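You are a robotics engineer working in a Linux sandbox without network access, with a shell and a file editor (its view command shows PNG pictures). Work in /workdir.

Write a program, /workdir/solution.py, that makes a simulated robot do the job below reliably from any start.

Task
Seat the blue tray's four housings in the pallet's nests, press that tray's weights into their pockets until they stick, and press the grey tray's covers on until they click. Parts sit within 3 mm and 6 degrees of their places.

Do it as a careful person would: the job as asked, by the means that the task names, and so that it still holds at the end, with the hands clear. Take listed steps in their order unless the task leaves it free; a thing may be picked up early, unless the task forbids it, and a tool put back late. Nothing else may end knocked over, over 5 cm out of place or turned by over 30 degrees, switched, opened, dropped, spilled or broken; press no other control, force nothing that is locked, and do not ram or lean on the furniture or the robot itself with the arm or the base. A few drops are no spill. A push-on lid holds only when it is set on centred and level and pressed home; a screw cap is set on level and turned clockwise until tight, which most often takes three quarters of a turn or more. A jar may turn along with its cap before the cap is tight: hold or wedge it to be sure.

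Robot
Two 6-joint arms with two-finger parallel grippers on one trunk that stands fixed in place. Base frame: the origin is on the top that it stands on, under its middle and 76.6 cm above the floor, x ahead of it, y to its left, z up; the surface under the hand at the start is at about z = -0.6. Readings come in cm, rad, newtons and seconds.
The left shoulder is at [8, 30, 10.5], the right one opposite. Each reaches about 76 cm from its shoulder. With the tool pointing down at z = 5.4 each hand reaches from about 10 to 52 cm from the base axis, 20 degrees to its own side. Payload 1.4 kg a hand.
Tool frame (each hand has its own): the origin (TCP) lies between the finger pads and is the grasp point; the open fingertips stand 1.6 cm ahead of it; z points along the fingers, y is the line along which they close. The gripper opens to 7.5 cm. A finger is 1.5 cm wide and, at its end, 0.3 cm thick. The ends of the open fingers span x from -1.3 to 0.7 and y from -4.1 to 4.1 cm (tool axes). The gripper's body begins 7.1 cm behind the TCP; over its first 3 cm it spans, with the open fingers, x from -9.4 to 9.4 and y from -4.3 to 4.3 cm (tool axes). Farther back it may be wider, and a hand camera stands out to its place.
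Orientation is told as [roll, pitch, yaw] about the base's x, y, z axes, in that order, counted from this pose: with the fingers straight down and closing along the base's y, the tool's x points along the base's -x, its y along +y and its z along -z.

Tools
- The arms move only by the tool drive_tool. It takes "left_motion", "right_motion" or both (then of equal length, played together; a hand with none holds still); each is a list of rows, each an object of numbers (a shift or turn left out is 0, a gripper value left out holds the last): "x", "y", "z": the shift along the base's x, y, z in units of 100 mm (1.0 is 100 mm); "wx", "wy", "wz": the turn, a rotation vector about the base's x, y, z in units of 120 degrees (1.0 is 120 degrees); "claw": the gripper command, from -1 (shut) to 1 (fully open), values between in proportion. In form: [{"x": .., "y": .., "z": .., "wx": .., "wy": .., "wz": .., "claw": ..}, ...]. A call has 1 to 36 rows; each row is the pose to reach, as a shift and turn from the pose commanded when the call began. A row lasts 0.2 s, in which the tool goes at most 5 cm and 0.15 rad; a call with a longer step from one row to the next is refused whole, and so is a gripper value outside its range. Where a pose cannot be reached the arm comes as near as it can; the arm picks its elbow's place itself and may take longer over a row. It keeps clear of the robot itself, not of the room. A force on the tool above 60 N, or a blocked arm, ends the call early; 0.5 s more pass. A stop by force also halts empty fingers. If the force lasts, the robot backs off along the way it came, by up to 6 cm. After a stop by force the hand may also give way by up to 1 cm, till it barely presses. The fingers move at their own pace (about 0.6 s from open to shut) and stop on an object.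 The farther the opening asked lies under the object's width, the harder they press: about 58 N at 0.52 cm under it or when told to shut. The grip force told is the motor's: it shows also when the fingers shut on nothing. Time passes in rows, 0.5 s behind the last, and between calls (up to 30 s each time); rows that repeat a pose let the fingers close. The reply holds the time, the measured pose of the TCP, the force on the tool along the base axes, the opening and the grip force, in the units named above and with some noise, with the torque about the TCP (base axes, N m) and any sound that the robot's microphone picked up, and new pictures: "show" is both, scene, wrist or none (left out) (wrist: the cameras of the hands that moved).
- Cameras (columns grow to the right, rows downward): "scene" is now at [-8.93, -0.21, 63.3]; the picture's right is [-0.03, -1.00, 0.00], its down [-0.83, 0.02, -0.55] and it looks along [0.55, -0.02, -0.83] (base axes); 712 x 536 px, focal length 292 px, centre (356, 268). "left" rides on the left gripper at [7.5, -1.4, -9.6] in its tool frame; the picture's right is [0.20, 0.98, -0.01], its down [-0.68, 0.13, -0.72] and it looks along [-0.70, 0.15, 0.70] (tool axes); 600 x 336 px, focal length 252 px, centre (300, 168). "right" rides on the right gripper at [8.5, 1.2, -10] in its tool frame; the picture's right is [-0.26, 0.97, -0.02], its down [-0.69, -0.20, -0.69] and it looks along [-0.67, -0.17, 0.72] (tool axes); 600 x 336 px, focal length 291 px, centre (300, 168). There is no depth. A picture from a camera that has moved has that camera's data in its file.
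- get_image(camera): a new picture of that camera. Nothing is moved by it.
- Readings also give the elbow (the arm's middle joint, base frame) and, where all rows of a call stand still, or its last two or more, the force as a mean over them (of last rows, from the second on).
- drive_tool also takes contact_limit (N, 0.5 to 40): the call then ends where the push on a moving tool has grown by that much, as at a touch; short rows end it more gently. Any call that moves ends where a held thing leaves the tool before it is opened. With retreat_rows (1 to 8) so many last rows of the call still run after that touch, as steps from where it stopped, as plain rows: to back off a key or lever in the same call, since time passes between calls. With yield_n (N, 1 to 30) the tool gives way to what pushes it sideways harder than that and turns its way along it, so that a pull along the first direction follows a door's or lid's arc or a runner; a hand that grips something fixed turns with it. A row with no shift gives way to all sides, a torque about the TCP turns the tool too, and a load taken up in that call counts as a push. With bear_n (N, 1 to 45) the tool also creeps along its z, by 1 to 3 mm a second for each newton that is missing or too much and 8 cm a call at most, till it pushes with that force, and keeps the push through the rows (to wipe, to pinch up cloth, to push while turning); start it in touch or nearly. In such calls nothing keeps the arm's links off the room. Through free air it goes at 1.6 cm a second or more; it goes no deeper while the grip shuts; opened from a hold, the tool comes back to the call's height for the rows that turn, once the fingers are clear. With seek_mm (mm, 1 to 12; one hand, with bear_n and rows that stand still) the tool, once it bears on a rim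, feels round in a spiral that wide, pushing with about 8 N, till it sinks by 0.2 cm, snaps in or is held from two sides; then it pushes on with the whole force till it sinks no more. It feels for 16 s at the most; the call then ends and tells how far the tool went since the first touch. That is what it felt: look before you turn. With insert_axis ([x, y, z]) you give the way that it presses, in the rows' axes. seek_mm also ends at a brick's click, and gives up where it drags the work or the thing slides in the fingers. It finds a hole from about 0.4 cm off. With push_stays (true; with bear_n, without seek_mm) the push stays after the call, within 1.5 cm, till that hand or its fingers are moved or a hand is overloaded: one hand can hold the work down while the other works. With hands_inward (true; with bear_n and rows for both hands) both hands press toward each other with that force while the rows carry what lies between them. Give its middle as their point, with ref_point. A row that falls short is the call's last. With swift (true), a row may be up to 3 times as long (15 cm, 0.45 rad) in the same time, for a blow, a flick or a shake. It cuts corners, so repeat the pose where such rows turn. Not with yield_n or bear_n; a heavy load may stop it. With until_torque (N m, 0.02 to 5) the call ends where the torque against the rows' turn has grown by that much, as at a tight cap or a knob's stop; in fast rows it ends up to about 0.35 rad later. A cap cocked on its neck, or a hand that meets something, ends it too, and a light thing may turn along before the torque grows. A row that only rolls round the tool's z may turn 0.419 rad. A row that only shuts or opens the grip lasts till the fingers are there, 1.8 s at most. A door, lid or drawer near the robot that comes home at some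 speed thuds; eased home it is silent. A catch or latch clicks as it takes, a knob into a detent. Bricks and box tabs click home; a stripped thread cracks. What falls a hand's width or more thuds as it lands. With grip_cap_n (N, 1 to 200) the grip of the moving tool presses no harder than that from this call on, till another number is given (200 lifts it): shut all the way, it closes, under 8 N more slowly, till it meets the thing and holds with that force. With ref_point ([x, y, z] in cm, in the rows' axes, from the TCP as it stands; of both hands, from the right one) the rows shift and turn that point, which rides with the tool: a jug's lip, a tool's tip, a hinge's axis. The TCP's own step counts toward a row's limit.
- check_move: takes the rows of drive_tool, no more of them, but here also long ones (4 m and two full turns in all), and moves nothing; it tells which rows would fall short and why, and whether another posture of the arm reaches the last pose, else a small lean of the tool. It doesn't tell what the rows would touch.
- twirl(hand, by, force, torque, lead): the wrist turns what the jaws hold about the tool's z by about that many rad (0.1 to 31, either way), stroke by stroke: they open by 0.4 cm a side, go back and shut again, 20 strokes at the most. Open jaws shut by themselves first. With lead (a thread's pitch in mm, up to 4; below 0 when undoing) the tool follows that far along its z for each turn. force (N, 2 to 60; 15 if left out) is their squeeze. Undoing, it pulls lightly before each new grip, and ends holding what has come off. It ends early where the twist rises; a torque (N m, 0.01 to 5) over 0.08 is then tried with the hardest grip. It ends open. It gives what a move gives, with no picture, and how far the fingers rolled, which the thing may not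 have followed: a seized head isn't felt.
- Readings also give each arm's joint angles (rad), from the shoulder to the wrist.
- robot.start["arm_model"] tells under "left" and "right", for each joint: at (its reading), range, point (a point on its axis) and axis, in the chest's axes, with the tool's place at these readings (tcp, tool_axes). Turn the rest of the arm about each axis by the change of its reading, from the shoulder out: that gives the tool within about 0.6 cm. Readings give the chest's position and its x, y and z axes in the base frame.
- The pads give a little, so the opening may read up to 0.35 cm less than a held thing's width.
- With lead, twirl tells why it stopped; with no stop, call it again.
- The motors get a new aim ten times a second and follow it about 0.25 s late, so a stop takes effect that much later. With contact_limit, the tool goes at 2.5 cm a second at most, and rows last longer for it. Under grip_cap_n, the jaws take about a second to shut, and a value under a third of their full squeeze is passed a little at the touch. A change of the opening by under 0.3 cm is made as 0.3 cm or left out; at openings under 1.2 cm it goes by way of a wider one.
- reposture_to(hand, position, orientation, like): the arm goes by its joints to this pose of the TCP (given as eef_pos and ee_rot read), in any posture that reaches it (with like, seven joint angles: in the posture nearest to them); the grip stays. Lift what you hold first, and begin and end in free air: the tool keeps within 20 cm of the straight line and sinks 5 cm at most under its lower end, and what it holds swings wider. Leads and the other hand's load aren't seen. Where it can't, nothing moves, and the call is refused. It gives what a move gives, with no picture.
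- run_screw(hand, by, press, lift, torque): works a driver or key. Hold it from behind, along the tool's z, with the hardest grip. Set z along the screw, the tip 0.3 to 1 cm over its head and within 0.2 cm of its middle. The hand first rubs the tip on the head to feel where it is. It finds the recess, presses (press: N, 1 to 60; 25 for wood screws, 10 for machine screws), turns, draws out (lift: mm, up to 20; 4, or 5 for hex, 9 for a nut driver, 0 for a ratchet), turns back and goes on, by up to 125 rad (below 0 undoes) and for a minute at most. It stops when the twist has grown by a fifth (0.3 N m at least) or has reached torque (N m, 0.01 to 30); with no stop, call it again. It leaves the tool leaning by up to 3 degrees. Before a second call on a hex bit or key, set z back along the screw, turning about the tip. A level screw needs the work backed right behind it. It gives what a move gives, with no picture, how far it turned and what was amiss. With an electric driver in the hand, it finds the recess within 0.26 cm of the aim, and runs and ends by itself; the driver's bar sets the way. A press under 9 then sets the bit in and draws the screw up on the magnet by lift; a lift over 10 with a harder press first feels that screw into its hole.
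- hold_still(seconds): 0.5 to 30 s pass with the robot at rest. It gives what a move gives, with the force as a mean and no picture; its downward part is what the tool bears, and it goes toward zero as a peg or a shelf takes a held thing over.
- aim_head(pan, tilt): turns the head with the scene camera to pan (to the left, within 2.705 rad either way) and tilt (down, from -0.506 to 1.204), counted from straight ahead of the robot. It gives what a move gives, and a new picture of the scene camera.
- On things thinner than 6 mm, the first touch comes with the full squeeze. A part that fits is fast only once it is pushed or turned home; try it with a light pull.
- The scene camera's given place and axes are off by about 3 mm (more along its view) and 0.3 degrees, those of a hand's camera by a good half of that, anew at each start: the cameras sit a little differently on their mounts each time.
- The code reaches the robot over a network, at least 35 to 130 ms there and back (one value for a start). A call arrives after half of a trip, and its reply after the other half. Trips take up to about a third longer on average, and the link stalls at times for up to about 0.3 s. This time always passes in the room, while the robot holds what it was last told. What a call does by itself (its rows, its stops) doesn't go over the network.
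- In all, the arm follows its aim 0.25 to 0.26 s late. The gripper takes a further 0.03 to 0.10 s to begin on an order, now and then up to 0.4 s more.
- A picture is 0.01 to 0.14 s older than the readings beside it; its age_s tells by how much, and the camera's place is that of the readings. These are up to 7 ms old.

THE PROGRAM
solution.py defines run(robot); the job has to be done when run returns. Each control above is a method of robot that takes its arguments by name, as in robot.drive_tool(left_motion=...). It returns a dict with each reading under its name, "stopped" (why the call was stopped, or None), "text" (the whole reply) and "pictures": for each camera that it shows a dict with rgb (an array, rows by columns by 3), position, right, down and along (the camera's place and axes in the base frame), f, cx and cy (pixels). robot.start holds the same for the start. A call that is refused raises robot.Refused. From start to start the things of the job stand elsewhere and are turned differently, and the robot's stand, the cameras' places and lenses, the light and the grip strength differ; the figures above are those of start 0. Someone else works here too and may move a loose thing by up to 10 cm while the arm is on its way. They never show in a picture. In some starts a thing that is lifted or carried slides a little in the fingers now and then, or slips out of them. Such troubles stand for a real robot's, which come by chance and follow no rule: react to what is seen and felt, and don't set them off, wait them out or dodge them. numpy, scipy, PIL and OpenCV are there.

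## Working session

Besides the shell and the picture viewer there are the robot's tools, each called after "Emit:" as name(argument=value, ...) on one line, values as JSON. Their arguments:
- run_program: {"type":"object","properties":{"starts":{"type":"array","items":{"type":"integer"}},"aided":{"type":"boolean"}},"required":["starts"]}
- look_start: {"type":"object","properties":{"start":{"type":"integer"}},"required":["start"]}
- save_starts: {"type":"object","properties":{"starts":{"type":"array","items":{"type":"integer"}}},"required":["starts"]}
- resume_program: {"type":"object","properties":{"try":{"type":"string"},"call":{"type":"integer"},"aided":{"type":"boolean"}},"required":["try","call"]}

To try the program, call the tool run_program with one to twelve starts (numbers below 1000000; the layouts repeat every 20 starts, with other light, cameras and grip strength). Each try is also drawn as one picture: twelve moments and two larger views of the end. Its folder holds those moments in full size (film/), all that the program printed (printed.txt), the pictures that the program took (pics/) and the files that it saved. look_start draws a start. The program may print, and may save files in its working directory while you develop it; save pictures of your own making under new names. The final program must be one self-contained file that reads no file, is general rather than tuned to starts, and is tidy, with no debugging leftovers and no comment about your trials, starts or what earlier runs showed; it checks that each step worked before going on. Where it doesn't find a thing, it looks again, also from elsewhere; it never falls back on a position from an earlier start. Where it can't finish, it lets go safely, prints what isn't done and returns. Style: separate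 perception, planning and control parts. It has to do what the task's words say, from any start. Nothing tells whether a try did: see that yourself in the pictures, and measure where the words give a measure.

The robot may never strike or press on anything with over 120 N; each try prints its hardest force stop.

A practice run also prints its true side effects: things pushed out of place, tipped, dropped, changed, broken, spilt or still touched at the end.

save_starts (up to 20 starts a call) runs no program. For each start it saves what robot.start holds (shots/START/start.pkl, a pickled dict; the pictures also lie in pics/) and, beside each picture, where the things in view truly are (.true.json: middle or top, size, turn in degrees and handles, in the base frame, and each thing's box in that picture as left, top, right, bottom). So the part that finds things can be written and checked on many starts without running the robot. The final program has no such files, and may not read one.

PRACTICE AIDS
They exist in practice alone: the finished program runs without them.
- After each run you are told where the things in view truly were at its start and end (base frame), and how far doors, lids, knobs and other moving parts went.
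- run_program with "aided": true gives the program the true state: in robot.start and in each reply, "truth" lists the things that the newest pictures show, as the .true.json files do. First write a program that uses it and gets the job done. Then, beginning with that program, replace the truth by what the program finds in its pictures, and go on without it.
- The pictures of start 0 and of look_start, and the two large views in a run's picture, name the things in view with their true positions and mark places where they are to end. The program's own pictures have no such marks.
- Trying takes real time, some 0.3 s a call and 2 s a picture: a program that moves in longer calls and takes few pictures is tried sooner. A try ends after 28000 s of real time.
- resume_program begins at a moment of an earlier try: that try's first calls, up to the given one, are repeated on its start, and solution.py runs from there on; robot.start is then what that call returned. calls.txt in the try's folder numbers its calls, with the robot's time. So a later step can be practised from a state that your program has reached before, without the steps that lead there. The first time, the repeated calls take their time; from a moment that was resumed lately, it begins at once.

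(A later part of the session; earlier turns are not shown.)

```bash
cd /workdir; cat src/f_control*
```

```text
# =============================================================================
# Control: one arm
# =============================================================================

class Setback(Exception):
    """A step didn't work; the scene has to be looked at anew."""


# Where a hand waits: its bearing from the arm's base in degrees, its distance and its height.
NEAR_BERTH, FAR_BERTH = (60, 26, 13), (85, 37, 13)


class Arm:
    STIFFNESS = np.array([190.0, 190.0, 190.0, 20.0, 20.0, 20.0])      # N m per rad

    def __init__(self, robot, hand, world, planner):
        self.robot, self.hand, self.world, self.planner = robot, hand, world, planner
        self.tool, self.camera = world.tools[hand], world.cameras[hand]
        self.force, self.sounds, self.parked = np.zeros(3), [], None
        self.held_width = 0.0
        self.read(robot.start)
        self.camera.take(robot.start["pictures"][hand])
        self.aim = self.wanted = self.tool.reading
        self.lead = np.zeros(3)
        self.aim_is_off = False

    def read(self, reply):
        axes = Rotation.from_euler("xyz", reply[f"{self.hand}_ee_rot"]).as_matrix() @ FINGERS_DOWN
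        self.tool.read(frame(reply[f"{self.hand}_eef_pos"], axes), reply[f"{self.hand}_opening"])
        self.force = np.array(reply.get(f"{self.hand}_mean force", reply[f"{self.hand}_contact_force"]))
        self.sounds.append(str(reply.get("heard") or ""))

    def drive(self, aims, opening=None):
        """Plays poses as rows. Returns why that ended early, or None."""
        self.parked = None
        for first in range(0, len(aims), 36):
            chunk = np.array(aims[first:first + 36])
            moves = np.c_[(origin(chunk) - origin(self.aim)) / 10, rotvec(chunk @ inv(self.aim)) / (120 * DEG)]
            claw = {} if opening is None else {"claw": float(2 * opening / FULLY_OPEN - 1)}
            rows = [dict(zip(("x", "y", "z", "wx", "wy", "wz"), move.tolist()), **claw) for move in moves]
            came_from = self.tool.reading
            try:
                reply = self.robot.drive_tool(**{f"{self.hand}_motion": rows})
            except self.robot.Refused as refusal:
                raise Setback(f"a move was refused ({refusal})") from refusal
            self.read(reply)
            hitch = reply["stopped"] or "out of reach" in reply["text"] and "out of reach"
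            self.aim = self.tool.reading if hitch else chunk[-1]
            if hitch and norm(self.force) > 8:
                self.aim_is_off = True
            self.check_load(origin(came_from - self.tool.reading))
            if hitch:
                self.lead = np.zeros(3)
                return hitch
        return None

    def regain_aim(self):
        """A stop under load leaves the robot's aim beyond the reading. Going up and down freely shows how far."""
        if self.aim_is_off:
            self.aim_is_off, errors = False, []
            for by in (3.5, -1.0):
                end = within_reach(self.tool.chain, shifted(self.aim, by * UP)[None])[0]
                if self.drive(in_steps([self.aim, end], 1.0) + [end]):
                    return
                errors.append(untwist(inv(self.aim) @ self.tool.reading))
            self.aim = self.aim @ twist(np.mean(errors, axis=0))

    def take(self, part, grasp, sigmas):
        """Notes that a part is held now, centred between the fingers."""
        tool = self.tool.pose
        off_centre = origin(inv(tool) @ part.pose @ grasp.pose @ frame(FINGERTIP))[1]
        part.put(self.tool, shifted(part.pose, -off_centre * tool[:3, 1]), sigmas)
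        self.held_width = self.tool.opening

    def check_load(self, way_back):
        """A part that has left the fingers lies a little way back, as the arm takes a moment to stop."""
        for part in self.world.held_by(self.tool):
            if self.tool.opening < max(0.5 * self.held_width, self.held_width - 0.4):
                part.put(self.world.table, shifted(part.pose, way_back / max(1, norm(way_back) / 4.5)), NUDGED)
                self.world.lose(part)
                raise Setback(f"a {part.shape.name} slipped out of the fingers")

    def release(self, by=1.0):
        self.grip(max(self.tool.opening + by, 2.2))

    def set_down(self, part):
        """Lowers a held part by touch, wherever the hand is, and lets go."""
        free = max(self.force[2], 0)
        goal = self.tool.pose
        for _ in range(int((part.pose[2, 3] - part.shape.foot - self.world.table.pose[2, 3]) / 0.4) + 2):
            goal = shifted(goal, -0.4 * UP)
            self.steer(goal)
            if self.force[2] > free + 7:
                break
        part.put(self.world.table, level(origin(part.pose), yaw_of(part.pose)), NUDGED)
        self.release()
        self.rise(3)

    def grip(self, opening):
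        self.drive([self.aim] * 3, opening)

    def travel(self, goal, opening=None, height=None):
        """Goes over everything to a true pose."""
        self.regain_aim()
        height = self.planner.safe_height(self.tool, goal) if height is None else height
        _, *arc, end = self.planner.route(self.tool, goal, height)
        if self.tool.chain.inverse(np.array([*arc[1:], end]))[1].min() < -0.1:
            raise Setback(f"the {self.hand} arm can't get there")
        self.wanted, self.lead = end, np.zeros(3)
        way = in_steps([self.aim, arc[0]], 1.6) + in_steps(arc, 4.5) + in_steps([arc[-1], end], 1.6) + [end]
        hitch = self.drive(way, opening)
        if hitch and norm(origin(end) - origin(self.tool.reading)) > 1:
            raise Setback(f"the {self.hand} arm didn't arrive ({hitch})")

    def steer(self, goal, opening=None, step=1.0):
        """A short straight move that also makes up for what the last one fell short by."""
        self.lead = np.clip(self.lead + 0.6 * (origin(self.wanted) - origin(self.tool.reading)), -0.45, 0.45)
        self.wanted = within_reach(self.tool.chain, self.tool.reading_for(goal)[None])[0]
        aim = self.tool.chain.swung(self.wanted, self.lead)
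        self.drive(in_steps([self.aim, aim], step) + [aim], opening)

    def is_at(self, goal, across, up):
        error = origin(goal) - origin(self.tool.pose)
        return norm(error * FLAT) < across and abs(error[2]) < up

    def settle(self, goal, across, up=0.2):
        for _ in range(7):
            if self.is_at(goal, across, up) or self.force[2] > 14:
                return
            self.steer(goal)

    def rise(self, by):
        goal = shifted(self.tool.pose, by * UP)
        self.regain_aim()
        self.wanted, self.lead = self.tool.reading, np.zeros(3)
        self.steer(goal)

    def push(self, forces):
        """Bears on what the tool touches with one force per row, by aiming each soft joint past its place."""
        chain = self.tool.chain
        joints = chain.inverse(self.wanted)[0]
        torques = np.array(forces) @ chain.forward(joints)[1][:, :3].T / 100
        aims = chain.forward(np.clip(joints + torques / self.STIFFNESS, chain.low + 0.02, chain.high - 0.02))[0]
        return self.drive(in_steps([self.aim, *aims], 1.0))

    def press_home(self, limit=48):
        """Presses straight down, harder and harder, till something snaps. Returns whether it did."""
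        self.wanted, self.lead = self.tool.reading, np.zeros(3)
        asked = 0.0
        while not self.snapped() and self.force[2] < limit and asked < 90:
            more = np.clip(0.6 * (limit - self.force[2]), 3, 20 if self.force[2] < 10 else 8)
            if self.push(np.outer(asked + more * np.array([0.5, 1, 1]), -UP)):
                return self.snapped()
            asked += more
        self.push(np.outer([asked / 2, 0], -UP))
        return self.snapped()

    def snapped(self):
        return any("snap" in sound or "click" in sound for sound in self.sounds)

    def look(self, slacks, at_fingers=False):
        """Takes a picture and learns from it. Returns the things seen and those missed."""
        self.camera.take(self.robot.get_image(camera=self.hand)["pictures"][self.hand])
        if at_fingers:
            self.world.measure_fingers(self.camera)
        return self.world.observe(self.camera, slacks)

    def face(self, place, distance, turn):
        goal = self.planner.viewpoint(self.camera, place, distance, turn)
        self.travel(goal, FULLY_OPEN, max(goal[2, 3], self.planner.safe_height(self.tool, goal)))

    def park(self, berth):
        if self.parked is not berth:
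            bearing, distance, height = berth
            bearing *= 1 if self.hand == "left" else -1
            tip = self.tool.chain.points[0] * FLAT + rot(bearing * DEG * UP) @ [distance, 0, height]
            self.travel(tool_pose(tip, bearing), height=height)
            self.parked = berth


# =============================================================================
# Control: the job
# =============================================================================

# How far a part may shift and turn as the fingers close on it, as it is let go, and once it is home.
IN_GRIP = {HOUSING: spread(0.4, 0.5, 6, 5), WEIGHT: spread(0.12, 0.1, 2.5, 2), COVER: spread(0.15, 0.12, 3, 4)}
LET_GO = {HOUSING: spread(0.3, 0.3, 4, 4), WEIGHT: spread(0.1, 0.15, 3, 2), COVER: spread(0.15, 0.15, 2, 2)}
HOME = {HOUSING: spread(0.04, 0.02, 0.3, 1.3), WEIGHT: spread(0.1, 0.02, 0.3, 2), COVER: spread(0.05, 0.02, 0.3, 0.7)}
# How far work on them may shift the things underneath.
JOLT = {PALLET: spread(0.03, 0, 0, 0.15), HOUSING: spread(0.015, 0, 0, 0.5)}
# How far a part may seem to lie off its seat (see Seat.offset): as it is let go, and after it has snapped in.
SEATED = {HOUSING: (0.25, 0.25, 4.0, 4.5), WEIGHT: (0.22, 0.35, 5.0, 5.0)}
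SNAPPED = (0.4, 0.45, 8.0, 8.0)
# How far over its seat a part is lined up, and where, from its seat's middle, a cover is tried in turn.
LINE_UP = {HOUSING: 1.2, WEIGHT: 0.65, COVER: 0.95}
COVER_TRIES = np.concatenate([circle(0, 2), circle(0.2, 3), -circle(0.24, 3), circle(0, 1)])
MOST_MOVES = 45


class Transfer:
    """One arm taking one part to a seat and making it fast there."""

    def __init__(self, arm, part, seat):
        self.arm, self.part, self.seat, self.kind = arm, part, seat, part.kind
        self.world, self.planner = arm.world, arm.planner

    def look(self, slack=NUDGED):
        return self.arm.look({self.part: slack})

    def expect_part(self, where, may_hide=False):
        seen, _ = self.look()
        if not (self.part in seen or may_hide) or self.world.is_mistaken(self.part):
            self.world.lose(self.part)
            raise Setback(f"a {self.kind.name} isn't {where}")

    def pick(self):
        arm, part = self.arm, self.part
        _, grasp, self.seat = self.planner.best_grasp(arm.tool, part, self.seat)
        clear = self.kind.top - origin(grasp.pose @ frame(FINGERTIP))[2]
        approach = frame((clear + 0.7) * UP) @ grasp.pose
        # A weight gone astray may show from few sides only, so the fingers have to tell whether it is there.
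        may_hide = part.astray and self.kind is WEIGHT
        arm.travel(shifted(part.pose @ approach, 2.8 * UP), grasp.opening)
        self.expect_part("where it was seen", may_hide)
        arm.settle(part.pose @ approach, 0.25)
        self.expect_part("where it was seen", may_hide)
        arm.settle(part.pose @ approach, 0.3, 0.3)
        if not self.close_on(grasp):
            self.planner.failed[part].append(part.pose @ grasp.pose)
            arm.rise(clear + 1)
            self.world.lose(part)
            raise Setback(f"the fingers missed a {self.kind.name}")
        self.planner.note_taking(part)
        arm.take(part, grasp, IN_GRIP[self.kind])
        arm.rise(1.5)
        self.look()

    def close_on(self, grasp):
        """Grips the part; goes higher where the fingers catch what lies beside it, and deeper where they miss it."""
        arm, housings = self.arm, self.world.all(HOUSING)
        in_pocket = self.kind is WEIGHT and any(apart(self.part.pose, housing.pose) < 1.5 for housing in housings)
        lift = 0.14 if in_pocket else 0.0
        for _ in range(3):
            arm.settle(shifted(self.part.pose @ grasp.pose, lift * UP), 0.2, 0.15 if self.kind is HOUSING else 0.06)
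            arm.grip(0)
            excess = arm.tool.opening - grasp.width
            if abs(excess) < 0.16:
                return True
            arm.grip(grasp.opening)
            lift += 0.13 * np.sign(excess)
        return False

    def place(self):
        self.bring()
        self.arm.sounds.clear()
        if self.kind is COVER and self.seat.final:
            self.click_on()
            return
        self.lower()
        self.let_go()
        if self.seat.final and (self.seat.offset(self.part) < SEATED[self.kind]).all():
            if self.kind is HOUSING:
                self.part.fast = True
            else:
                self.press_in()

    def over(self, gap, aside=0):
        """The tool pose that holds the part that far over its seat."""
        return shifted(self.seat.pose, gap * UP + aside) @ inv(self.part.pose) @ self.arm.tool.pose

    def look_at_seat(self):
        seen, missed = self.look()
        if self.part in missed and self.kind is not WEIGHT:
            raise Setback(f"a {self.kind.name} has shifted in the fingers")
        votes = [thing in seen for thing in seen | missed if thing.rides_on(self.world.pallet)]
        if self.seat.final and self.seat.parent not in seen and 2 * sum(votes) < len(votes):
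            raise Setback(f"the seat for a {self.kind.name} isn't where it was")

    def bring(self):
        goal = self.over(3.5)
        self.arm.travel(self.planner.outlook(self.arm.camera, goal, self.seat.parent) if self.seat.final else goal)
        self.part.loosen(IN_GRIP[self.kind] / 3)
        self.look_at_seat()

    def lower(self, aside=0):
        """Lines the part up just over its seat, and lowers it till it touches."""
        arm, start = self.arm, LINE_UP[self.kind]
        tolerance, step = (0.2, 0.4) if self.kind is HOUSING or not self.seat.final else (0.07, 0.17)
        arm.travel(self.over(start, aside))
        for _ in range(4):
            arm.settle(self.over(start, aside), tolerance)
            self.look_at_seat()
            if arm.is_at(self.over(start, aside), 1.5 * tolerance, 0.3):
                break
        free = max(arm.force[2], 0)
        for gap in np.arange(start - step, -0.1, -step):
            arm.steer(self.over(gap, aside))
            if arm.force[2] > free + 6:
                break

    def let_go(self, home=False):
        arm, part, seat = self.arm, self.part, self.seat
        if home or self.kind is HOUSING and seat.final:
            part.put(seat.parent, seat.pose, HOME[self.kind])
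        elif part.shape in UPRIGHT:
            fall = seat.pose[:3, 2] * FLAT - (part.shape.foot - WEIGHT.foot) * UP
            part.shape = WEIGHT
            part.put(seat.parent, level(origin(seat.pose) + fall, yaw_of(seat.pose)), NUDGED)
        else:
            aside = (origin(part.pose) - origin(seat.pose)) * FLAT
            part.put(seat.parent, shifted(seat.pose, aside), LET_GO[self.kind])
        # Opened any wider, the fingers would wedge between the posts in a housing.
        arm.release(0.55 if self.kind is WEIGHT and seat.final else 1.0)
        arm.rise(3.0 if self.kind is HOUSING else 1.5)
        self.jolt(1)
        if home:
            self.look()
        else:
            self.expect_part("where it was let go")

    def jolt(self, times):
        """Notes that the things under the seat may have shifted."""
        for thing in self.world.things:
            if self.seat.final and self.seat.parent.rides_on(thing):
                thing.loosen(times * JOLT[thing.shape])

    def confirm_snap(self):
        if self.arm.snapped() and (self.seat.offset(self.part) < SNAPPED).all():
            self.part.put(self.seat.parent, self.seat.pose, HOME[self.kind], fast=True)

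    def click_on(self):
        """Sets a cover on till it sinks past its housing's rim, and presses it home."""
        heights = []
        for aside in COVER_TRIES:
            if heights:
                self.arm.rise(1.5)
                self.jolt(1.5)
                self.bring()
            self.lower(aside)
            heights.append(self.seat.offset(self.part)[1])
            has_sunk = heights[-1] < max(0.28, max(heights) - 0.18)
            if (has_sunk or len(heights) in (2, len(COVER_TRIES))) and self.arm.press_home():
                break
        self.let_go(home=self.arm.snapped())
        self.confirm_snap()

    def press_in(self):
        """Presses on a part that lies in its seat with the shut fingers."""
        arm = self.arm
        goal = self.seat.pose @ self.planner.best_press(arm.tool, self.seat.pose, self.part)
        arm.steer(shifted(goal, 1.0 * UP), 0)
        arm.settle(shifted(goal, 0.5 * UP), 0.15)
        arm.steer(goal)
        arm.press_home()
        arm.rise(3)
        self.part.loosen(LET_GO[self.kind])
        self.look()
        self.confirm_snap()


class Job:
    def __init__(self, robot):
        self.robot = robot
        self.world = World(robot.start)
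        self.planner = Planner(self.world)
        self.arms = {hand: Arm(robot, hand, self.world, self.planner) for hand in self.world.tools}
        self.not_found = {}     # the last place of each part that was searched for in vain

    def run(self):
        try:
            self.take_stock()
            self.world.measure_leaflet(self.world.cameras["scene"])
            self.planner.leaflet = self.world.leaflet.pose
            for hand in ("right", "left"):
                self.calibrate(hand)
            self.assemble()
            if self.search_again():
                self.assemble()
        except Setback as trouble:
            print(f"Giving up: {trouble}.")
        for arm in self.arms.values():
            self.stand_down(arm)
        self.report()

    def use(self, hand):
        """Gets the other arm out of a hand's way."""
        for arm in self.arms.values():
            if arm.hand != hand and not arm.parked:
                arm.park(NEAR_BERTH)
        return self.arms[hand]

    def take_stock(self):
        """Checks everything from above, and searches for what is missing from more and more sides."""
        world, scene = self.world, self.world.cameras["scene"]
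        closed = [cover.parent for cover in world.all(COVER)]
        doubted = {thing for thing in world.things if not isinstance(thing.parent, Tool)
                   and (not thing.fast or thing.shape is HOUSING and thing not in closed)}
        for berth in (NEAR_BERTH, FAR_BERTH):
            for arm in self.arms.values():
                arm.park(berth)
            scene.take(self.robot.get_image(camera="scene")["pictures"]["scene"])
            doubted &= world.observe(scene, {})[1]
            for thing in doubted:
                if berth is FAR_BERTH and thing.parent not in doubted and not self.shows_from_near(thing):
                    world.lose(thing)
            world.search(scene)
            for thing, last in list(world.missing.items()):
                if thing.shape in PARTS and last is not None:
                    self.track_down(thing, world.ground(last))
            if not world.missing and not doubted:
                return
        for place in self.planner.places_to_search():
            if world.missing:
                world.search(self.inspect(place)[0])
        if world.pallet in world.missing:
            raise Setback("the pallet is nowhere to be seen")

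    def inspect(self, place, turn=0):
        """Looks at a place with the nearer hand. Returns its camera and the things seen."""
        arm = self.use("left" if place[1] > 0 else "right")
        self.put_down(arm)
        try:
            arm.face(place, 26, turn)
        except Setback as trouble:
            print(f"Setback: {trouble}.")
        return arm.camera, arm.look({})[0]

    def shows_from_near(self, thing):
        return any(thing in self.inspect(origin(thing.pose), turn)[1] for turn in (0, 40))

    def track_down(self, part, last):
        """Looks for a part round its last place, then wherever something most like it shows, then farther out."""
        world, scene = self.world, self.world.cameras["scene"]
        searched = []
        places = [last, *(last - circle(8, 3))]
        while places and len(searched) < 6:
            place = places.pop(0)
            if all(norm(place - other) > 3 for other in searched):
                searched.append(place)
                cameras = itertools.chain((self.inspect(place, turn)[0] for turn in (0, 65, -65)), [scene])
                places.insert(0, world.track(part, [(each, each.picture, each.pose) for each in cameras], place))
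                if part not in world.missing:
                    return
        world.missing[part], self.not_found[part] = None, last

    def search_again(self):
        """Looks once more for the lost parts, as what hid them may have moved. Returns whether any turned up."""
        lost = [part for part in self.not_found if part in self.world.missing]
        for part in lost:
            self.track_down(part, self.not_found[part])
        return any(part in self.world.things for part in lost)

    def calibrate(self, hand):
        """Looks at the pallet from a few sides, to learn where an arm's tool and camera truly are."""
        for distance, turn in ((24, 0), (21, 45), (21, -45)):
            arm = self.use(hand)
            arm.face(origin(self.world.pallet.pose), distance, turn)
            seen, _ = arm.look({}, at_fingers=True)
            if self.world.pallet not in seen:
                self.take_stock()

    def assemble(self):
        in_doubt = False
        for _ in range(MOST_MOVES):
            try:
                if in_doubt:
                    self.take_stock()
                    for arm in self.arms.values():
                        self.put_down(arm)
                move = self.planner.next_move()
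                if move:
                    hand, part, seat = move
                    transfer = Transfer(self.use(hand), part, seat)
                    transfer.pick()
                    transfer.place()
                elif in_doubt:
                    return
                in_doubt = not move
            except Setback as trouble:
                print(f"Setback: {trouble}.")
                in_doubt = True

    def put_down(self, arm):
        """Frees a hand that still holds a part."""
        for part in self.world.held_by(arm.tool):
            spot = self.planner.best_spot(arm.tool, part)
            if spot:
                self.use(arm.hand).travel(Transfer(arm, part, spot).over(3.0))
            arm.set_down(part)

    def stand_down(self, arm):
        try:
            self.put_down(arm)
            if not arm.parked:
                arm.park(NEAR_BERTH)
        except Setback as trouble:
            print(f"Setback: {trouble}.")

    def report(self):
        undone = {shape: len(NESTS) - sum(part.fast for part in self.world.all(shape)) for shape in PARTS}
        if any(undone.values()):
            print("Not done:", ", ".join(f"{count} {shape.name}(s)" for shape, count in undone.items() if count))
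        else:
            print("All housings are seated, with their weights stuck and their covers clicked on.")


def run(robot):
    Job(robot).run()
```

```bash
cd /workdir; cat src/b_shapes.py; cat src/e_planning.py
```

```text
# =============================================================================
# Shapes of the parts and of the fingers
# =============================================================================

# What the inner side of an edge looks like against the outer side. BAND is the
# housing's rim: a narrow grey strip with black inside it.
DARK, LIGHT, COOL, WARM, BAND = np.eye(5)
BAND_WIDTH = 0.16
NEAR, ALL, FAR = 1, 0, -1
OVAL, SQUARE = 2.245, 12.0


@dataclass
class Outline:
    """Points on edges that run counter-clockwise, and from which side they show."""
    points: np.ndarray
    tangents: np.ndarray
    cues: np.ndarray
    sides: np.ndarray

    def __len__(self):
        return len(self.points)

    def __getitem__(self, which):
        return Outline(*(field[which] for field in vars(self).values()))

    def moved(self, shift):
        return Outline(self.points + shift, self.tangents, self.cues, self.sides)

    def stretched(self, factors):
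        return Outline(self.points * factors, unit(self.tangents * factors), self.cues, self.sides)

    def thinned(self, count):
        return self[np.unique(np.linspace(0, len(self) - 1, count).astype(int))]

    def shown_to(self, eye):
        facing = (np.cross(self.tangents, UP) * unit(eye - self.points)).sum(-1)
        return self.sides * (facing - 0.05) >= 0


def joined(*outlines):
    return Outline(*map(np.concatenate, zip(*(vars(each).values() for each in outlines))))


def oval(a, b, z, cue=DARK, side=ALL, count=80):
    angles = (np.arange(count) + 0.5) * 2 * np.pi / count
    spokes = np.c_[np.cos(angles), np.sin(angles)]
    points = spokes * [a, b] / np.linalg.norm(spokes, OVAL, axis=1, keepdims=True)
    points = np.c_[points, np.full(count, z)]
    tangents = unit(np.roll(points, -1, 0) - np.roll(points, 1, 0))
    return Outline(points, tangents, np.tile(cue, (count, 1)), np.full(count, side))


def polyline(corners, step, cue, side=ALL):
    corners, pieces = np.array(corners, float), []
    for a, b in zip(corners, corners[1:]):
        count = max(3, round(norm(b - a) / step))
        pieces.append(Outline(np.linspace(a, b, count + 2)[1:-1], np.tile(unit(b - a), (count, 1)),
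                              np.tile(cue, (count, 1)), np.full(count, side)))
    return joined(*pieces)


def oblong(a, b, z, step, cue, side=ALL):
    return polyline([(a, b, z), (-a, b, z), (-a, -b, z), (a, -b, z), (a, b, z)], step, cue, side)


def within(points, a, b, power=OVAL):
    return abs(points[..., 0] / a) ** power + abs(points[..., 1] / b) ** power < 1


@dataclass(eq=False)
class Shape:
    """A thing's form. Its origin lies in the middle of its main edge, x along its length."""
    name: str
    outline: Outline
    slices: list                # level sections (half length, half width, z), the widest first
    foot: float                 # how far it reaches below the origin
    top: float = 0.0            # and above it
    rest: float = 0.0           # the origin's usual height over the table
    hollow: float = 0.0         # how deep one can look into it
    power: float = OVAL
    middles: tuple = ((0, 0, 0),)
    from_afar: Outline = None   # what shows of it when its fine edges don't
    astray: Outline = None      # and what shows of it on a ground of any colour

    @property
    def face(self):
        """Points on it that have its colour."""
        a, b, _ = self.slices[0]
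        inner = 0.6 if self.power == SQUARE else 0.85
        return joined(*map(oval(inner * a, inner * b, 0, count=12).moved, self.middles)).points

    def outline_for(self, camera, astray=False):
        return astray and self.astray or not camera.parent and self.from_afar or self.outline

    def hides(self, points, eye, own):
        """Which of the points, its own or another thing's, it keeps from the eye (all in its own frame)."""
        hidden = np.zeros(len(points), bool)
        rays = (eye - points) / np.maximum(eye[2] - points[:, 2:], 1e-3)
        for middle in self.middles:
            ends = points - middle
            behind = np.any([(ends[:, 2] < z - (0.3 if own else 0))
                             & within(ends + rays * (z - ends[:, 2:]), a + 0.15, b + 0.15, self.power)
                             for a, b, z in self.slices], axis=0)
            in_hollow = ((ends[:, 2] > -self.hollow) & within(ends, 4.9, 3.85)
                         & within(ends - rays * ends[:, 2:], 4.9, 3.85))
            hidden |= behind & ~in_hollow
        return hidden

    def contains(self, points, gap):
        """Which of the points lie in its body or within a gap of its sides."""
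        (a, b, z), inside = self.slices[0], False
        for middle in self.middles:
            ends = points - middle
            in_hollow = (ends[..., 2] > -self.hollow) & within(ends, a - 0.5 - gap, b - 0.5 - gap)
            inside = inside | (within(ends, a + gap, b + gap, self.power) & (ends[..., 2] < z) & ~in_hollow)
        return inside


def upright_weight(length, height):
    """A weight that stands on a narrow face. Only the top one shows well, as its sides mirror the ground."""
    a, b = length / 2, 0.25
    edges = (([(a, b, 0), (-a, b, 0)], length / 18), ([(a, -0.6 * b, 0), (a, 0.6 * b, 0)], 0.03))
    outline = joined(*(polyline(side * np.array(ends), step, LIGHT + WARM) for ends, step in edges for side in (1, -1)))
    return Shape("weight", outline, [(a, b, 0)], foot=height, power=SQUARE)


NESTS = tuple((x, y, 0) for x in (-6.25, 6.25) for y in (-5.25, 5.25))
NEST = joined(oval(5.82, 4.76, -0.03, LIGHT + WARM, FAR, 48), oval(5.82, 4.76, -0.15, LIGHT + WARM, NEAR, 48),
              oval(5.285, 4.23, 0, DARK, count=48), oval(3.845, 2.79, -1.365, COOL, count=48))
PALLET = Shape("pallet", joined(*map(NEST.moved, NESTS), oblong(12.58, 10.53, -1.44, 1.4, LIGHT)),
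               [(5.85, 4.8, 0)], foot=2.55, rest=2.55, hollow=1.5, middles=NESTS)
HOUSING = Shape("housing", oval(5.222, 4.164, 0, BAND, count=120),
                [(5.3, 4.25, 0), (5.3, 4.25, -1.9), (4.4, 3.4, -3.0)], foot=3.6, rest=4.4, hollow=2.1,
                from_afar=joined(oval(5.2, 4.15, 0, DARK, FAR), oval(5.05, 4.0, -1.8, DARK, NEAR)))
WEIGHT = Shape("weight", joined(oblong(2.205, 1.105, 0, 0.22, LIGHT + WARM, FAR),
                                oblong(2.2, 1.1, -0.04, 0.22, LIGHT + WARM, NEAR)),
               [(2.2, 1.1, 0)], foot=0.5, rest=2.08, power=SQUARE,
               astray=oblong(1, 1, -0.03, 0.125, LIGHT + DARK + WARM).stretched((2.2, 1.1, 1)))
ON_EDGE, ON_END = UPRIGHT = upright_weight(4.4, 2.2), upright_weight(2.2, 4.4)
COVER = Shape("cover", joined(oval(5.32, 4.265, 0, LIGHT, FAR), oval(5.335, 4.28, -0.07, LIGHT, NEAR),
                              oval(2.96, 1.91, 0.23, DARK, count=48)),
              [(5.35, 4.3, 0.1), (5.1, 4.05, -0.85), (1.15, 1.15, 0.9)], foot=0.85, top=0.9, rest=1.21)

# The leaflet stands behind the pallet and leans backward; its origin is its lower left corner.
LEAFLET_WIDTH, LEAFLET_RISE = 42.0, np.array([15.2, 0.0, 26.4])
LEAFLET = polyline([(0, 0, 0), (0, -LEAFLET_WIDTH, 0), LEAFLET_RISE - (0, LEAFLET_WIDTH, 0), LEAFLET_RISE, (0, 0, 0)],
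                   1.0, LIGHT)

PARTS = (HOUSING, WEIGHT, COVER)
# The ways in which each part may come to rest after a fall.
STANCES = {HOUSING: (HOUSING,), WEIGHT: (WEIGHT, *UPRIGHT), COVER: (COVER,)}
# Where each part's origin belongs: over its nest's top, or over its housing's rim.
SEAT_HEIGHT = {HOUSING: 2.25, WEIGHT: -1.5, COVER: 0.25}

FULLY_OPEN = 7.5
FINGERTIP = np.array([0.05, 0.0, 1.55])
# A finger's sections in the tool frame: z, x from, x to, thickness.
FINGER_SECTIONS = ((1.55, -0.45, 0.65, 0.26), (-1.22, -2.9, 0.67, 0.74),
                   (-5.6, -4.0, 0.69, 2.56), (-7.5, -4.0, 0.69, 2.6))
# The corners of the gripper's rail and body that come down first when it leans.
UNDERSIDE = [*itertools.product((-9.4, -7, 7, 9.4), (-2.5, 2.5), [-6.5]),
             *itertools.product((-4.3, 4.3), (-6, 6), [-5])]


def open_fingers():
    """The outline that the fully open fingers show to the hand's camera."""
    corners = np.array([(-3.0, 0.08, -1.35), (-0.45, 0.01, 1.51), (0.55, 0.02, 1.55), (0.65, 0.26, 1.55),
                        (0.667, 0.742, -1.22), (0.686, 2.557, -5.6)]) + [0, FULLY_OPEN / 2, 0]
    return joined(polyline(corners[::-1], 0.3, DARK), polyline(corners * [1, -1, 1], 0.3, DARK))


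def finger_backs(opening):
    """Points along the outer edges of the fingers, from their tips upward."""
    sections = ((1.55, -0.45, 0.26), (0.2, -1.6, 0.5), (-1.2, -2.9, 0.75), (-3, -4, 1.5))
    return [(x, side * (opening / 2 + out), z) for side in (-1, 1) for z, far, out in sections for x in (far, 0.7)]


def hand_hull():
    """Points all over the hand above its fingers: its rail, body, camera and wrist."""
    boxes = (((-9.4, -7, 7, 9.4), (-2.5, 2.5), (-7, -10)), ((-4.3, 0, 4.3), (-6, -3, 3, 6), (-5.5, -9)),
             ((7, 11), (-3.5, 3.5), (-9, -13)), ((-4, 0, 4), (-4, 0, 4), (-13, -17, -21)))
    return np.array([point for box in boxes for point in itertools.product(*box)])


def gripper_blocks(opening):
    """The gripper as convex blocks, each given by its corners in the tool frame."""
    blocks = [list(itertools.product((-9.4, 0.3), (-4.6, 4.6), (-6.9, -9.0)))]
    for side in (-1, 1):
        for pair in zip(FINGER_SECTIONS, FINGER_SECTIONS[1:]):
            blocks.append([(x, side * (opening / 2 + y), z)
                           for z, x0, x1, thick in pair for x in (x0, x1) for y in (0, thick)])
    return np.array(blocks)


# =============================================================================
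# Planning: grasps, pairings and routes
# =============================================================================

FINGERS_DOWN = np.diag([-1.0, 1.0, -1.0])
HALF_TURNS = level((0, 0, 0), np.array([0, np.pi]))
NO_WAY = 1000.0
LEANS = (0, 6, -6, 12, -12, 18, -18, 24, -24)
# How far the gripper's body and its camera (points in the tool frame) have to stay from a shoulder.
SHOULDER_CLEARANCES = (((0, 0, -8), 13.0), ((8.5, 0, -10), 11.0))


def tool_pose(tip, yaw, lean=0):
    """The tool with its fingertips at a point, turned about the vertical and leaning about its closing line."""
    return frame(tip, rot(UP * yaw * DEG) @ rot([0, -lean * DEG, 0]) @ FINGERS_DOWN) @ frame(-FINGERTIP)


@dataclass
class Grasp:
    pose: np.ndarray            # of the tool, in the part's frame
    width: float                # as read, with the pads squeezed
    opening: float              # on the way in and out
    cost: float


def grasps_from(options):
    return [Grasp(tool_pose(tip, yaw, lean), width, opening, cost + 0.3 * (lean / 10) ** 2)
            for tip, yaw, width, opening, cost in options for lean in LEANS]


GRASPS = {
    HOUSING: grasps_from([((0, y, -1.5), yaw, 0.34, 2.2, 0) for y in (-4.1, 4.1) for yaw in (0, 180)]),
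    WEIGHT: grasps_from([((x, 0, -0.38), yaw, 2.1, 3.1, 2.5 * abs(x)) for x in (0, -1.1, 1.1) for yaw in (0, 180)]
                        + [((0, 0, -0.38), yaw, 4.3, 5.3, 2) for yaw in (90, -90)]),
    ON_EDGE: grasps_from([((x, 0, -1.1), yaw, 0.4, 2.2, abs(x)) for x in (0, -1.1, 1.1) for yaw in (0, 180)]),
    ON_END: grasps_from([((0, 0, -0.9), yaw, 0.4, 1.6, 0) for yaw in (0, 180)]),
    COVER: grasps_from([((0, 0, 0.25), yaw, 2.15, 3.2, 0) for yaw in range(0, 360, 15)]),
}
PRESSES = grasps_from([((0, 0, 0), yaw, 0, 0, 0) for yaw in range(0, 360, 15)])


@dataclass
class Seat:
    """A place for a part: its final one in the pallet or a housing, or a spot to put it down on the way."""
    parent: Located
    anchor: np.ndarray

    @property
    def final(self):
        return isinstance(self.parent, Thing)

    @property
    def pose(self):
        return self.parent.pose @ self.anchor

    def offset(self, part):
        """How a part lies against this seat: sideways and upward in cm, tilt and turn in degrees."""
        local = inv(self.pose) @ part.pose
        turn = (yaw_of(local) / DEG + 90) % 180 - 90
        return np.array([norm(origin(local) * FLAT), local[2, 3], tilt_of(local) / DEG, abs(turn)])


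def in_the_way(thing, shape, pose):
    """Whether, seen from above, a thing overlaps a part of that shape at that pose."""
    a, b, _ = shape.slices[0]
    footprint = np.concatenate([oval(k * a, k * b, 0, count=24).points for k in (0.2, 0.5, 0.75, 1)])
    return thing.shape.contains(apply(inv(thing.pose) @ pose, footprint) * FLAT - 5 * UP, 0.3).any()


def in_steps(poses, step):
    """The way through the poses, without the first, in steps that one row can make."""
    way = []
    for a, b in zip(poses, poses[1:]):
        shift, turn = origin(b) - origin(a), rotvec(b @ inv(a))
        count = int(max(norm(shift) / step, norm(turn) / 0.14)) + 1
        shares = np.arange(1, count + 1)[:, None] / count
        way.extend(frame(origin(a) + shares * shift, rot(shares * turn) @ a[:3, :3]))
    return way


def within_reach(chain, poses):
    """The poses, each leaning outward as far as the wrist's range asks for."""
    for _ in range(12):
        joints, margin = chain.inverse(poses)
        excess = np.where(margin > -1, np.clip(joints[:, 3] - chain.high[3] + 0.035, 0, 0.2), 0.2)
        if excess.max() < 0.01:
            break
        axes = unit(np.cross(origin(poses) - chain.points[0], UP))
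        poses = frame(origin(poses), rot(axes * 0.55 * excess[:, None]) @ poses[:, :3, :3])
    return poses


class Planner:
    RELAY_COST, FAR_HAND_COST, FAILED_HAND_COST = 4.0, 1.0, 2.0
    TRIES = 7                   # for one part

    def __init__(self, world):
        self.world = world
        self.leaflet = None
        self.cleared = []       # spots on the trays from which a part has gone
        self.tried = defaultdict(list)      # the hands that have gone for each part
        self.failed = defaultdict(list)     # the tool poses at which the fingers have missed it

    def fouls(self, poses, margin=1.5):
        """For each tool pose, by how much the hand would come too near a shoulder or the leaflet."""
        excess = np.zeros(len(poses))
        for tool in self.world.tools.values():
            shoulders = tool.chain.shoulder_toward(origin(poses))
            for point, clearance in SHOULDER_CLEARANCES:
                excess += np.maximum(clearance - norm(origin(poses @ frame(point)) - shoulders), 0)
        if self.leaflet is None:
            return excess
        points = apply(inv(self.leaflet) @ poses, hand_hull())
        before = points @ unit(np.cross(LEAFLET_RISE, (0, 1, 0)))
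        beside = abs(points[..., 1] + LEAFLET_WIDTH / 2) - LEAFLET_WIDTH / 2
        return excess + np.maximum(margin - np.maximum(before, beside).min(-1), 0)

    def crowding(self, poses, openings, ignored):
        """For each tool pose, how much of the gripper would lie in or close to other things (0 to 1)."""
        points = apply(poses, np.array([finger_backs(opening) + UNDERSIDE for opening in openings]))
        hits = np.zeros(len(poses))
        for thing in self.world.things:
            if thing not in ignored:
                local = apply(inv(thing.pose), points)
                hits += np.mean([thing.shape.contains(local, gap).any(-1) for gap in (-0.5, -0.2, 0, 0.2)], axis=0)
        return hits

    def costs(self, tool, place, grasps, ignored):
        """How awkward each grasp is on a part at that place."""
        poses = place @ np.array([grasp.pose for grasp in grasps])
        joints, margin = tool.joints_for(shifted(poses, UP))
        cost = (np.maximum(0.2 - margin, 0) * 10) ** 2 + 0.2 * joints[:, 5] ** 2
        cost += (np.maximum(1.15 - joints[:, 2], 0) / 0.3) ** 2 + 0.35 * (tilt_of(poses) / (10 * DEG)) ** 2
        cost += 8 * self.crowding(poses, [grasp.opening for grasp in grasps], ignored) + 3 * self.fouls(poses) ** 2
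        return np.where(margin > 0.03, cost, NO_WAY)

    def taking_costs(self, tool, shape, pose, part):
        grasps = GRASPS[shape]
        cost = self.costs(tool, pose, grasps, [part]) + [grasp.cost for grasp in grasps]
        for failed in self.failed[part]:
            change = untwist(inv(failed) @ pose @ np.array([grasp.pose for grasp in grasps]))
            cost += 4 * np.exp(-norm(change / np.repeat([1.0, 0.7], 3)) ** 2)
        return cost

    def putting_costs(self, tool, shape, seat, parts):
        return np.array([self.costs(tool, seat.pose @ turn, GRASPS[shape], parts) for turn in HALF_TURNS])

    def best_grasp(self, tool, part, seat):
        """The cost of the best way for a tool to bring a part to a seat, its grasp, and the seat turned to suit."""
        cost = self.taking_costs(tool, part.shape, part.pose, part) + self.putting_costs(tool, part.shape, seat, [part])
        turn, best = np.unravel_index(cost.argmin(), cost.shape)
        return cost.min(), GRASPS[part.shape][best], Seat(seat.parent, seat.anchor @ HALF_TURNS[turn])

    def best_press(self, tool, place, part):
        """The tool pose, against a part, with which it is best pressed on at that place."""
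        poses = np.array([press.pose for press in PRESSES])
        cost = self.costs(tool, place, PRESSES, [part]) + [press.cost for press in PRESSES]
        cost += 3 * norm(rotvec(inv(tool.pose) @ place @ poses))
        return poses[cost.argmin()]

    def free_spots(self, shape):
        """Where a part can be put down on the way. An upright weight is put down aslant, so that it lies down."""
        slant = frame(axes=rot([25 * DEG if shape in UPRIGHT else 0, 0, 0]))
        spots = [Seat(self.world.table, level(place + shape.foot * UP, yaw * DEG) @ slant)
                 for place in self.cleared for yaw in (-45, 0, 45, 90)]
        lying = [thing for thing in self.world.things if not isinstance(thing.parent, Tool)]
        return [spot for spot in spots if not any(in_the_way(thing, shape, spot.pose) for thing in lying)]

    def best_spot(self, tool, part):
        """Where a tool can best put down the part that it holds; None if nowhere."""
        grasp = [Grasp(inv(part.pose) @ tool.pose, tool.opening, tool.opening + 1, 0)]
        spots = [Seat(spot.parent, spot.anchor @ turn) for spot in self.free_spots(part.shape) for turn in HALF_TURNS]
        cost = [self.costs(tool, spot.pose, grasp, [part])[0] + apart(spot.pose, part.pose) / 20 for spot in spots]
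        return spots[np.argmin(cost)] if spots and min(cost) < NO_WAY else None

    def note_taking(self, part):
        if part.parent is self.world.table and part.kind is not WEIGHT and not part.strayed:
            self.cleared.append(origin(inv(self.world.table.pose) @ part.pose) - part.shape.foot * UP)

    def loose_parts(self):
        return [thing for thing in self.world.things if thing.kind in PARTS and not thing.fast]

    def open_seats(self, shape):
        """The seats that are ready for a part of that shape."""
        def has(seat, kind):
            return any(part.fast and apart(part.pose, seat.pose) < 3 for part in self.world.all(kind))

        height = SEAT_HEIGHT[shape] * UP
        if shape is HOUSING:
            seats = [Seat(self.world.pallet, frame(nest + height)) for nest in NESTS]
        else:
            seats = [Seat(housing, frame(height)) for housing in self.world.all(HOUSING) if housing.fast]
        given_up = [part for part in self.loose_parts() if len(self.tried[part]) >= self.TRIES]
        return [seat for seat in seats if not has(seat, shape) and (shape is not COVER or has(seat, WEIGHT))
                and not any(in_the_way(part, HOUSING, seat.pose) for part in given_up)]

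    def next_move(self):
        """The hand, part and seat of the move to make now, or None. Housings go before weights before covers."""
        for shape in (HOUSING, *UPRIGHT, WEIGHT, COVER):
            parts = [part for part in self.loose_parts() if part.shape is shape and len(self.tried[part]) < self.TRIES]
            seats = self.free_spots(shape) if shape in UPRIGHT else self.open_seats(shape)
            move = parts and seats and self.first_move(shape, parts, seats)
            if move:
                hand, part, _ = move
                self.tried[part].append(hand)
                return move
        return None

    def first_move(self, shape, parts, seats):
        """Pairs parts with seats, directly or by way of a spot where they change hands, and picks a pair."""
        hands, tools = zip(*self.world.tools.items())
        spots = self.free_spots(shape)
        sources = [(part.pose, part) for part in parts] + [(spot.pose, None) for spot in spots]
        taking = np.array([[self.taking_costs(tool, shape, *source) for source in sources] for tool in tools])
        putting = np.array([[self.putting_costs(tool, shape, seat, parts).min(0) for seat in seats + spots]
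                            for tool in tools])
        by_hand = (taking[:, :, None] + putting[:, None]).min(-1)
        by_hand[hands.index("left" if shape is COVER else "right")] += self.FAR_HAND_COST
        for i, part in enumerate(parts):
            for hand in self.tried[part][1:]:
                by_hand[hands.index(hand), i] += self.FAILED_HAND_COST
        single, p, s = by_hand.min(0), len(parts), len(seats)
        relayed = single[:p, s:, None] + single[None, p:, :s] + self.RELAY_COST
        ways = np.concatenate([single[:p, None, :s], relayed], 1)
        lengths = np.array([[apart(part.pose, seat.pose) for seat in seats] for part in parts])
        urgency = [[50 + 10 * part.pose[2, 3] if self.tried[part] or part.strayed else 0] for part in parts]
        cost = ways.min(1) - 100 * (lengths < 5) - urgency
        pairs = [pair for pair in zip(*linear_sum_assignment(cost + (lengths / 50) ** 2)) if cost[pair] < NO_WAY / 2]
        if not pairs:
            return None
        stock = frame(np.mean([origin(part.pose) for part in parts], axis=0))
        i, j = min(pairs, key=lambda pair: cost[pair] - 0.3 * apart(stock, seats[pair[1]].pose))
        way = ways[i, :, j].argmin()
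        goal = s + way - 1 if way else j
        return hands[by_hand[:, i, goal].argmin()], parts[i], (seats + spots)[goal]

    def places_to_search(self):
        """Where a hand's camera should look for what the overview doesn't show: all along the work area."""
        world = self.world
        middle = origin(world.pallet.pose) if world.pallet in world.things else WORK_AREA
        return [world.ground(middle + (x, y, 0)) for x, y in ((0, 0), (0, -26), (0, 26), (14, 26))]

    def viewpoint(self, camera, place, distance, turn):
        """A tool pose, turned by so many degrees from the arm, at which its camera has a place in clear view."""
        tool = camera.parent
        x, y, _ = place - tool.chain.points[0]
        in_view = origin(inv(tool.pose) @ camera.pose @ frame(distance * unit(np.array([0, -0.25, 1]))))
        pose = tool_pose(place, np.arctan2(y, x) / DEG + turn)
        for _ in range(3):
            pose = within_reach(tool.chain, (frame(place, pose[:3, :3]) @ frame(-in_view))[None])[0]
        shifts = np.array([(x, 0, 0.3 * abs(x)) for x in range(-12, 13)])
        poses = shifted(pose, shifts)
        cost = 10 * self.fouls(poses) + norm(shifts) + NO_WAY * (tool.joints_for(poses)[1] < -0.1)
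        return poses[cost.argmin()]

    def outlook(self, camera, goal, thing):
        """A tool pose over the goal or a little beside it, from which its camera sees a thing past the load."""
        tool = camera.parent
        shifts = np.concatenate([circle(0, 1), circle(3, 8), circle(6, 12), circle(9, 12)])
        poses = shifted(goal, shifts + max(self.safe_height(tool, goal) - goal[2, 3], 0) * UP)
        shown = [len(self.world.visible_outline(camera, thing, pose @ inv(tool.pose)) or ()) for pose in poses]
        cost = norm(shifts) - np.minimum(shown, 80) / 4
        return poses[np.argmin(cost + 10 * self.fouls(poses, margin=3) + NO_WAY * (tool.joints_for(poses)[1] < -0.1))]

    def safe_height(self, tool, goal):
        """How high the tool has to go between here and the goal to pass over everything with its load."""
        load = self.world.held_by(tool)
        hanging = max([FINGERTIP[2]] + [tool.pose[2, 3] - thing.pose[2, 3] + thing.shape.foot + thing.slant
                                        for thing in load])
        width = max([2.0] + [apart(tool.pose, thing.pose) + thing.shape.slices[0][0] for thing in load])
        way = frame(np.linspace(origin(tool.pose), origin(goal), 20))
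        tops = [thing.pose[2, 3] + thing.shape.top + thing.slant for thing in self.world.things
                if thing not in load and apart(way, thing.pose).min() < width + 10]
        return max(tops + [self.world.table.pose[2, 3] + PALLET.foot]) + hanging + 1.3

    def route(self, tool, goal, height):
        """The tool's readings on a way up to a height, round the arm's base and down to the goal."""
        chain, ends = tool.chain, np.array([tool.pose, goal])
        lifts = np.maximum(height - ends[:, 2, 3], 0)[:, None] * UP
        ends = within_reach(chain, np.array([tool.reading, tool.reading_for(goal)]))
        tops = within_reach(chain, shifted(ends, lifts))
        joints = chain.inverse(tops)[0]
        count = int(max(apart(*tops) / 3.2, norm(rotvec(inv(tops[0]) @ tops[1])) / 0.125,
                        abs(joints[1] - joints[0]).max() / 0.18)) + 2
        shares = np.linspace(0, 1, count)[:, None]
        axes = chain.forward(joints[0] + shares * (joints[1] - joints[0]))[0][:, :3, :3]
        x, y, z = (origin(tops) - chain.points[0]).T
        polar = np.c_[np.hypot(x, y), np.arctan2(y, x), z]
        radius, angle, z = (polar[0] + shares * (polar[1] - polar[0])).T
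        arcs = []
        for inward in np.linspace(0, min(9, 0.35 * apart(*tops)), 4):
            nearer = radius - inward * np.minimum(1, 1.5 * np.sin(np.pi * shares[:, 0]))
            arcs.append(frame(np.c_[nearer * np.cos(angle), nearer * np.sin(angle), z] + chain.points[0], axes))
        arc = min(arcs, key=lambda poses: norm(self.fouls(poses @ inv(tool.reading) @ tool.pose, margin=6)))
        return [ends[0], *within_reach(chain, arc), ends[1]]
```

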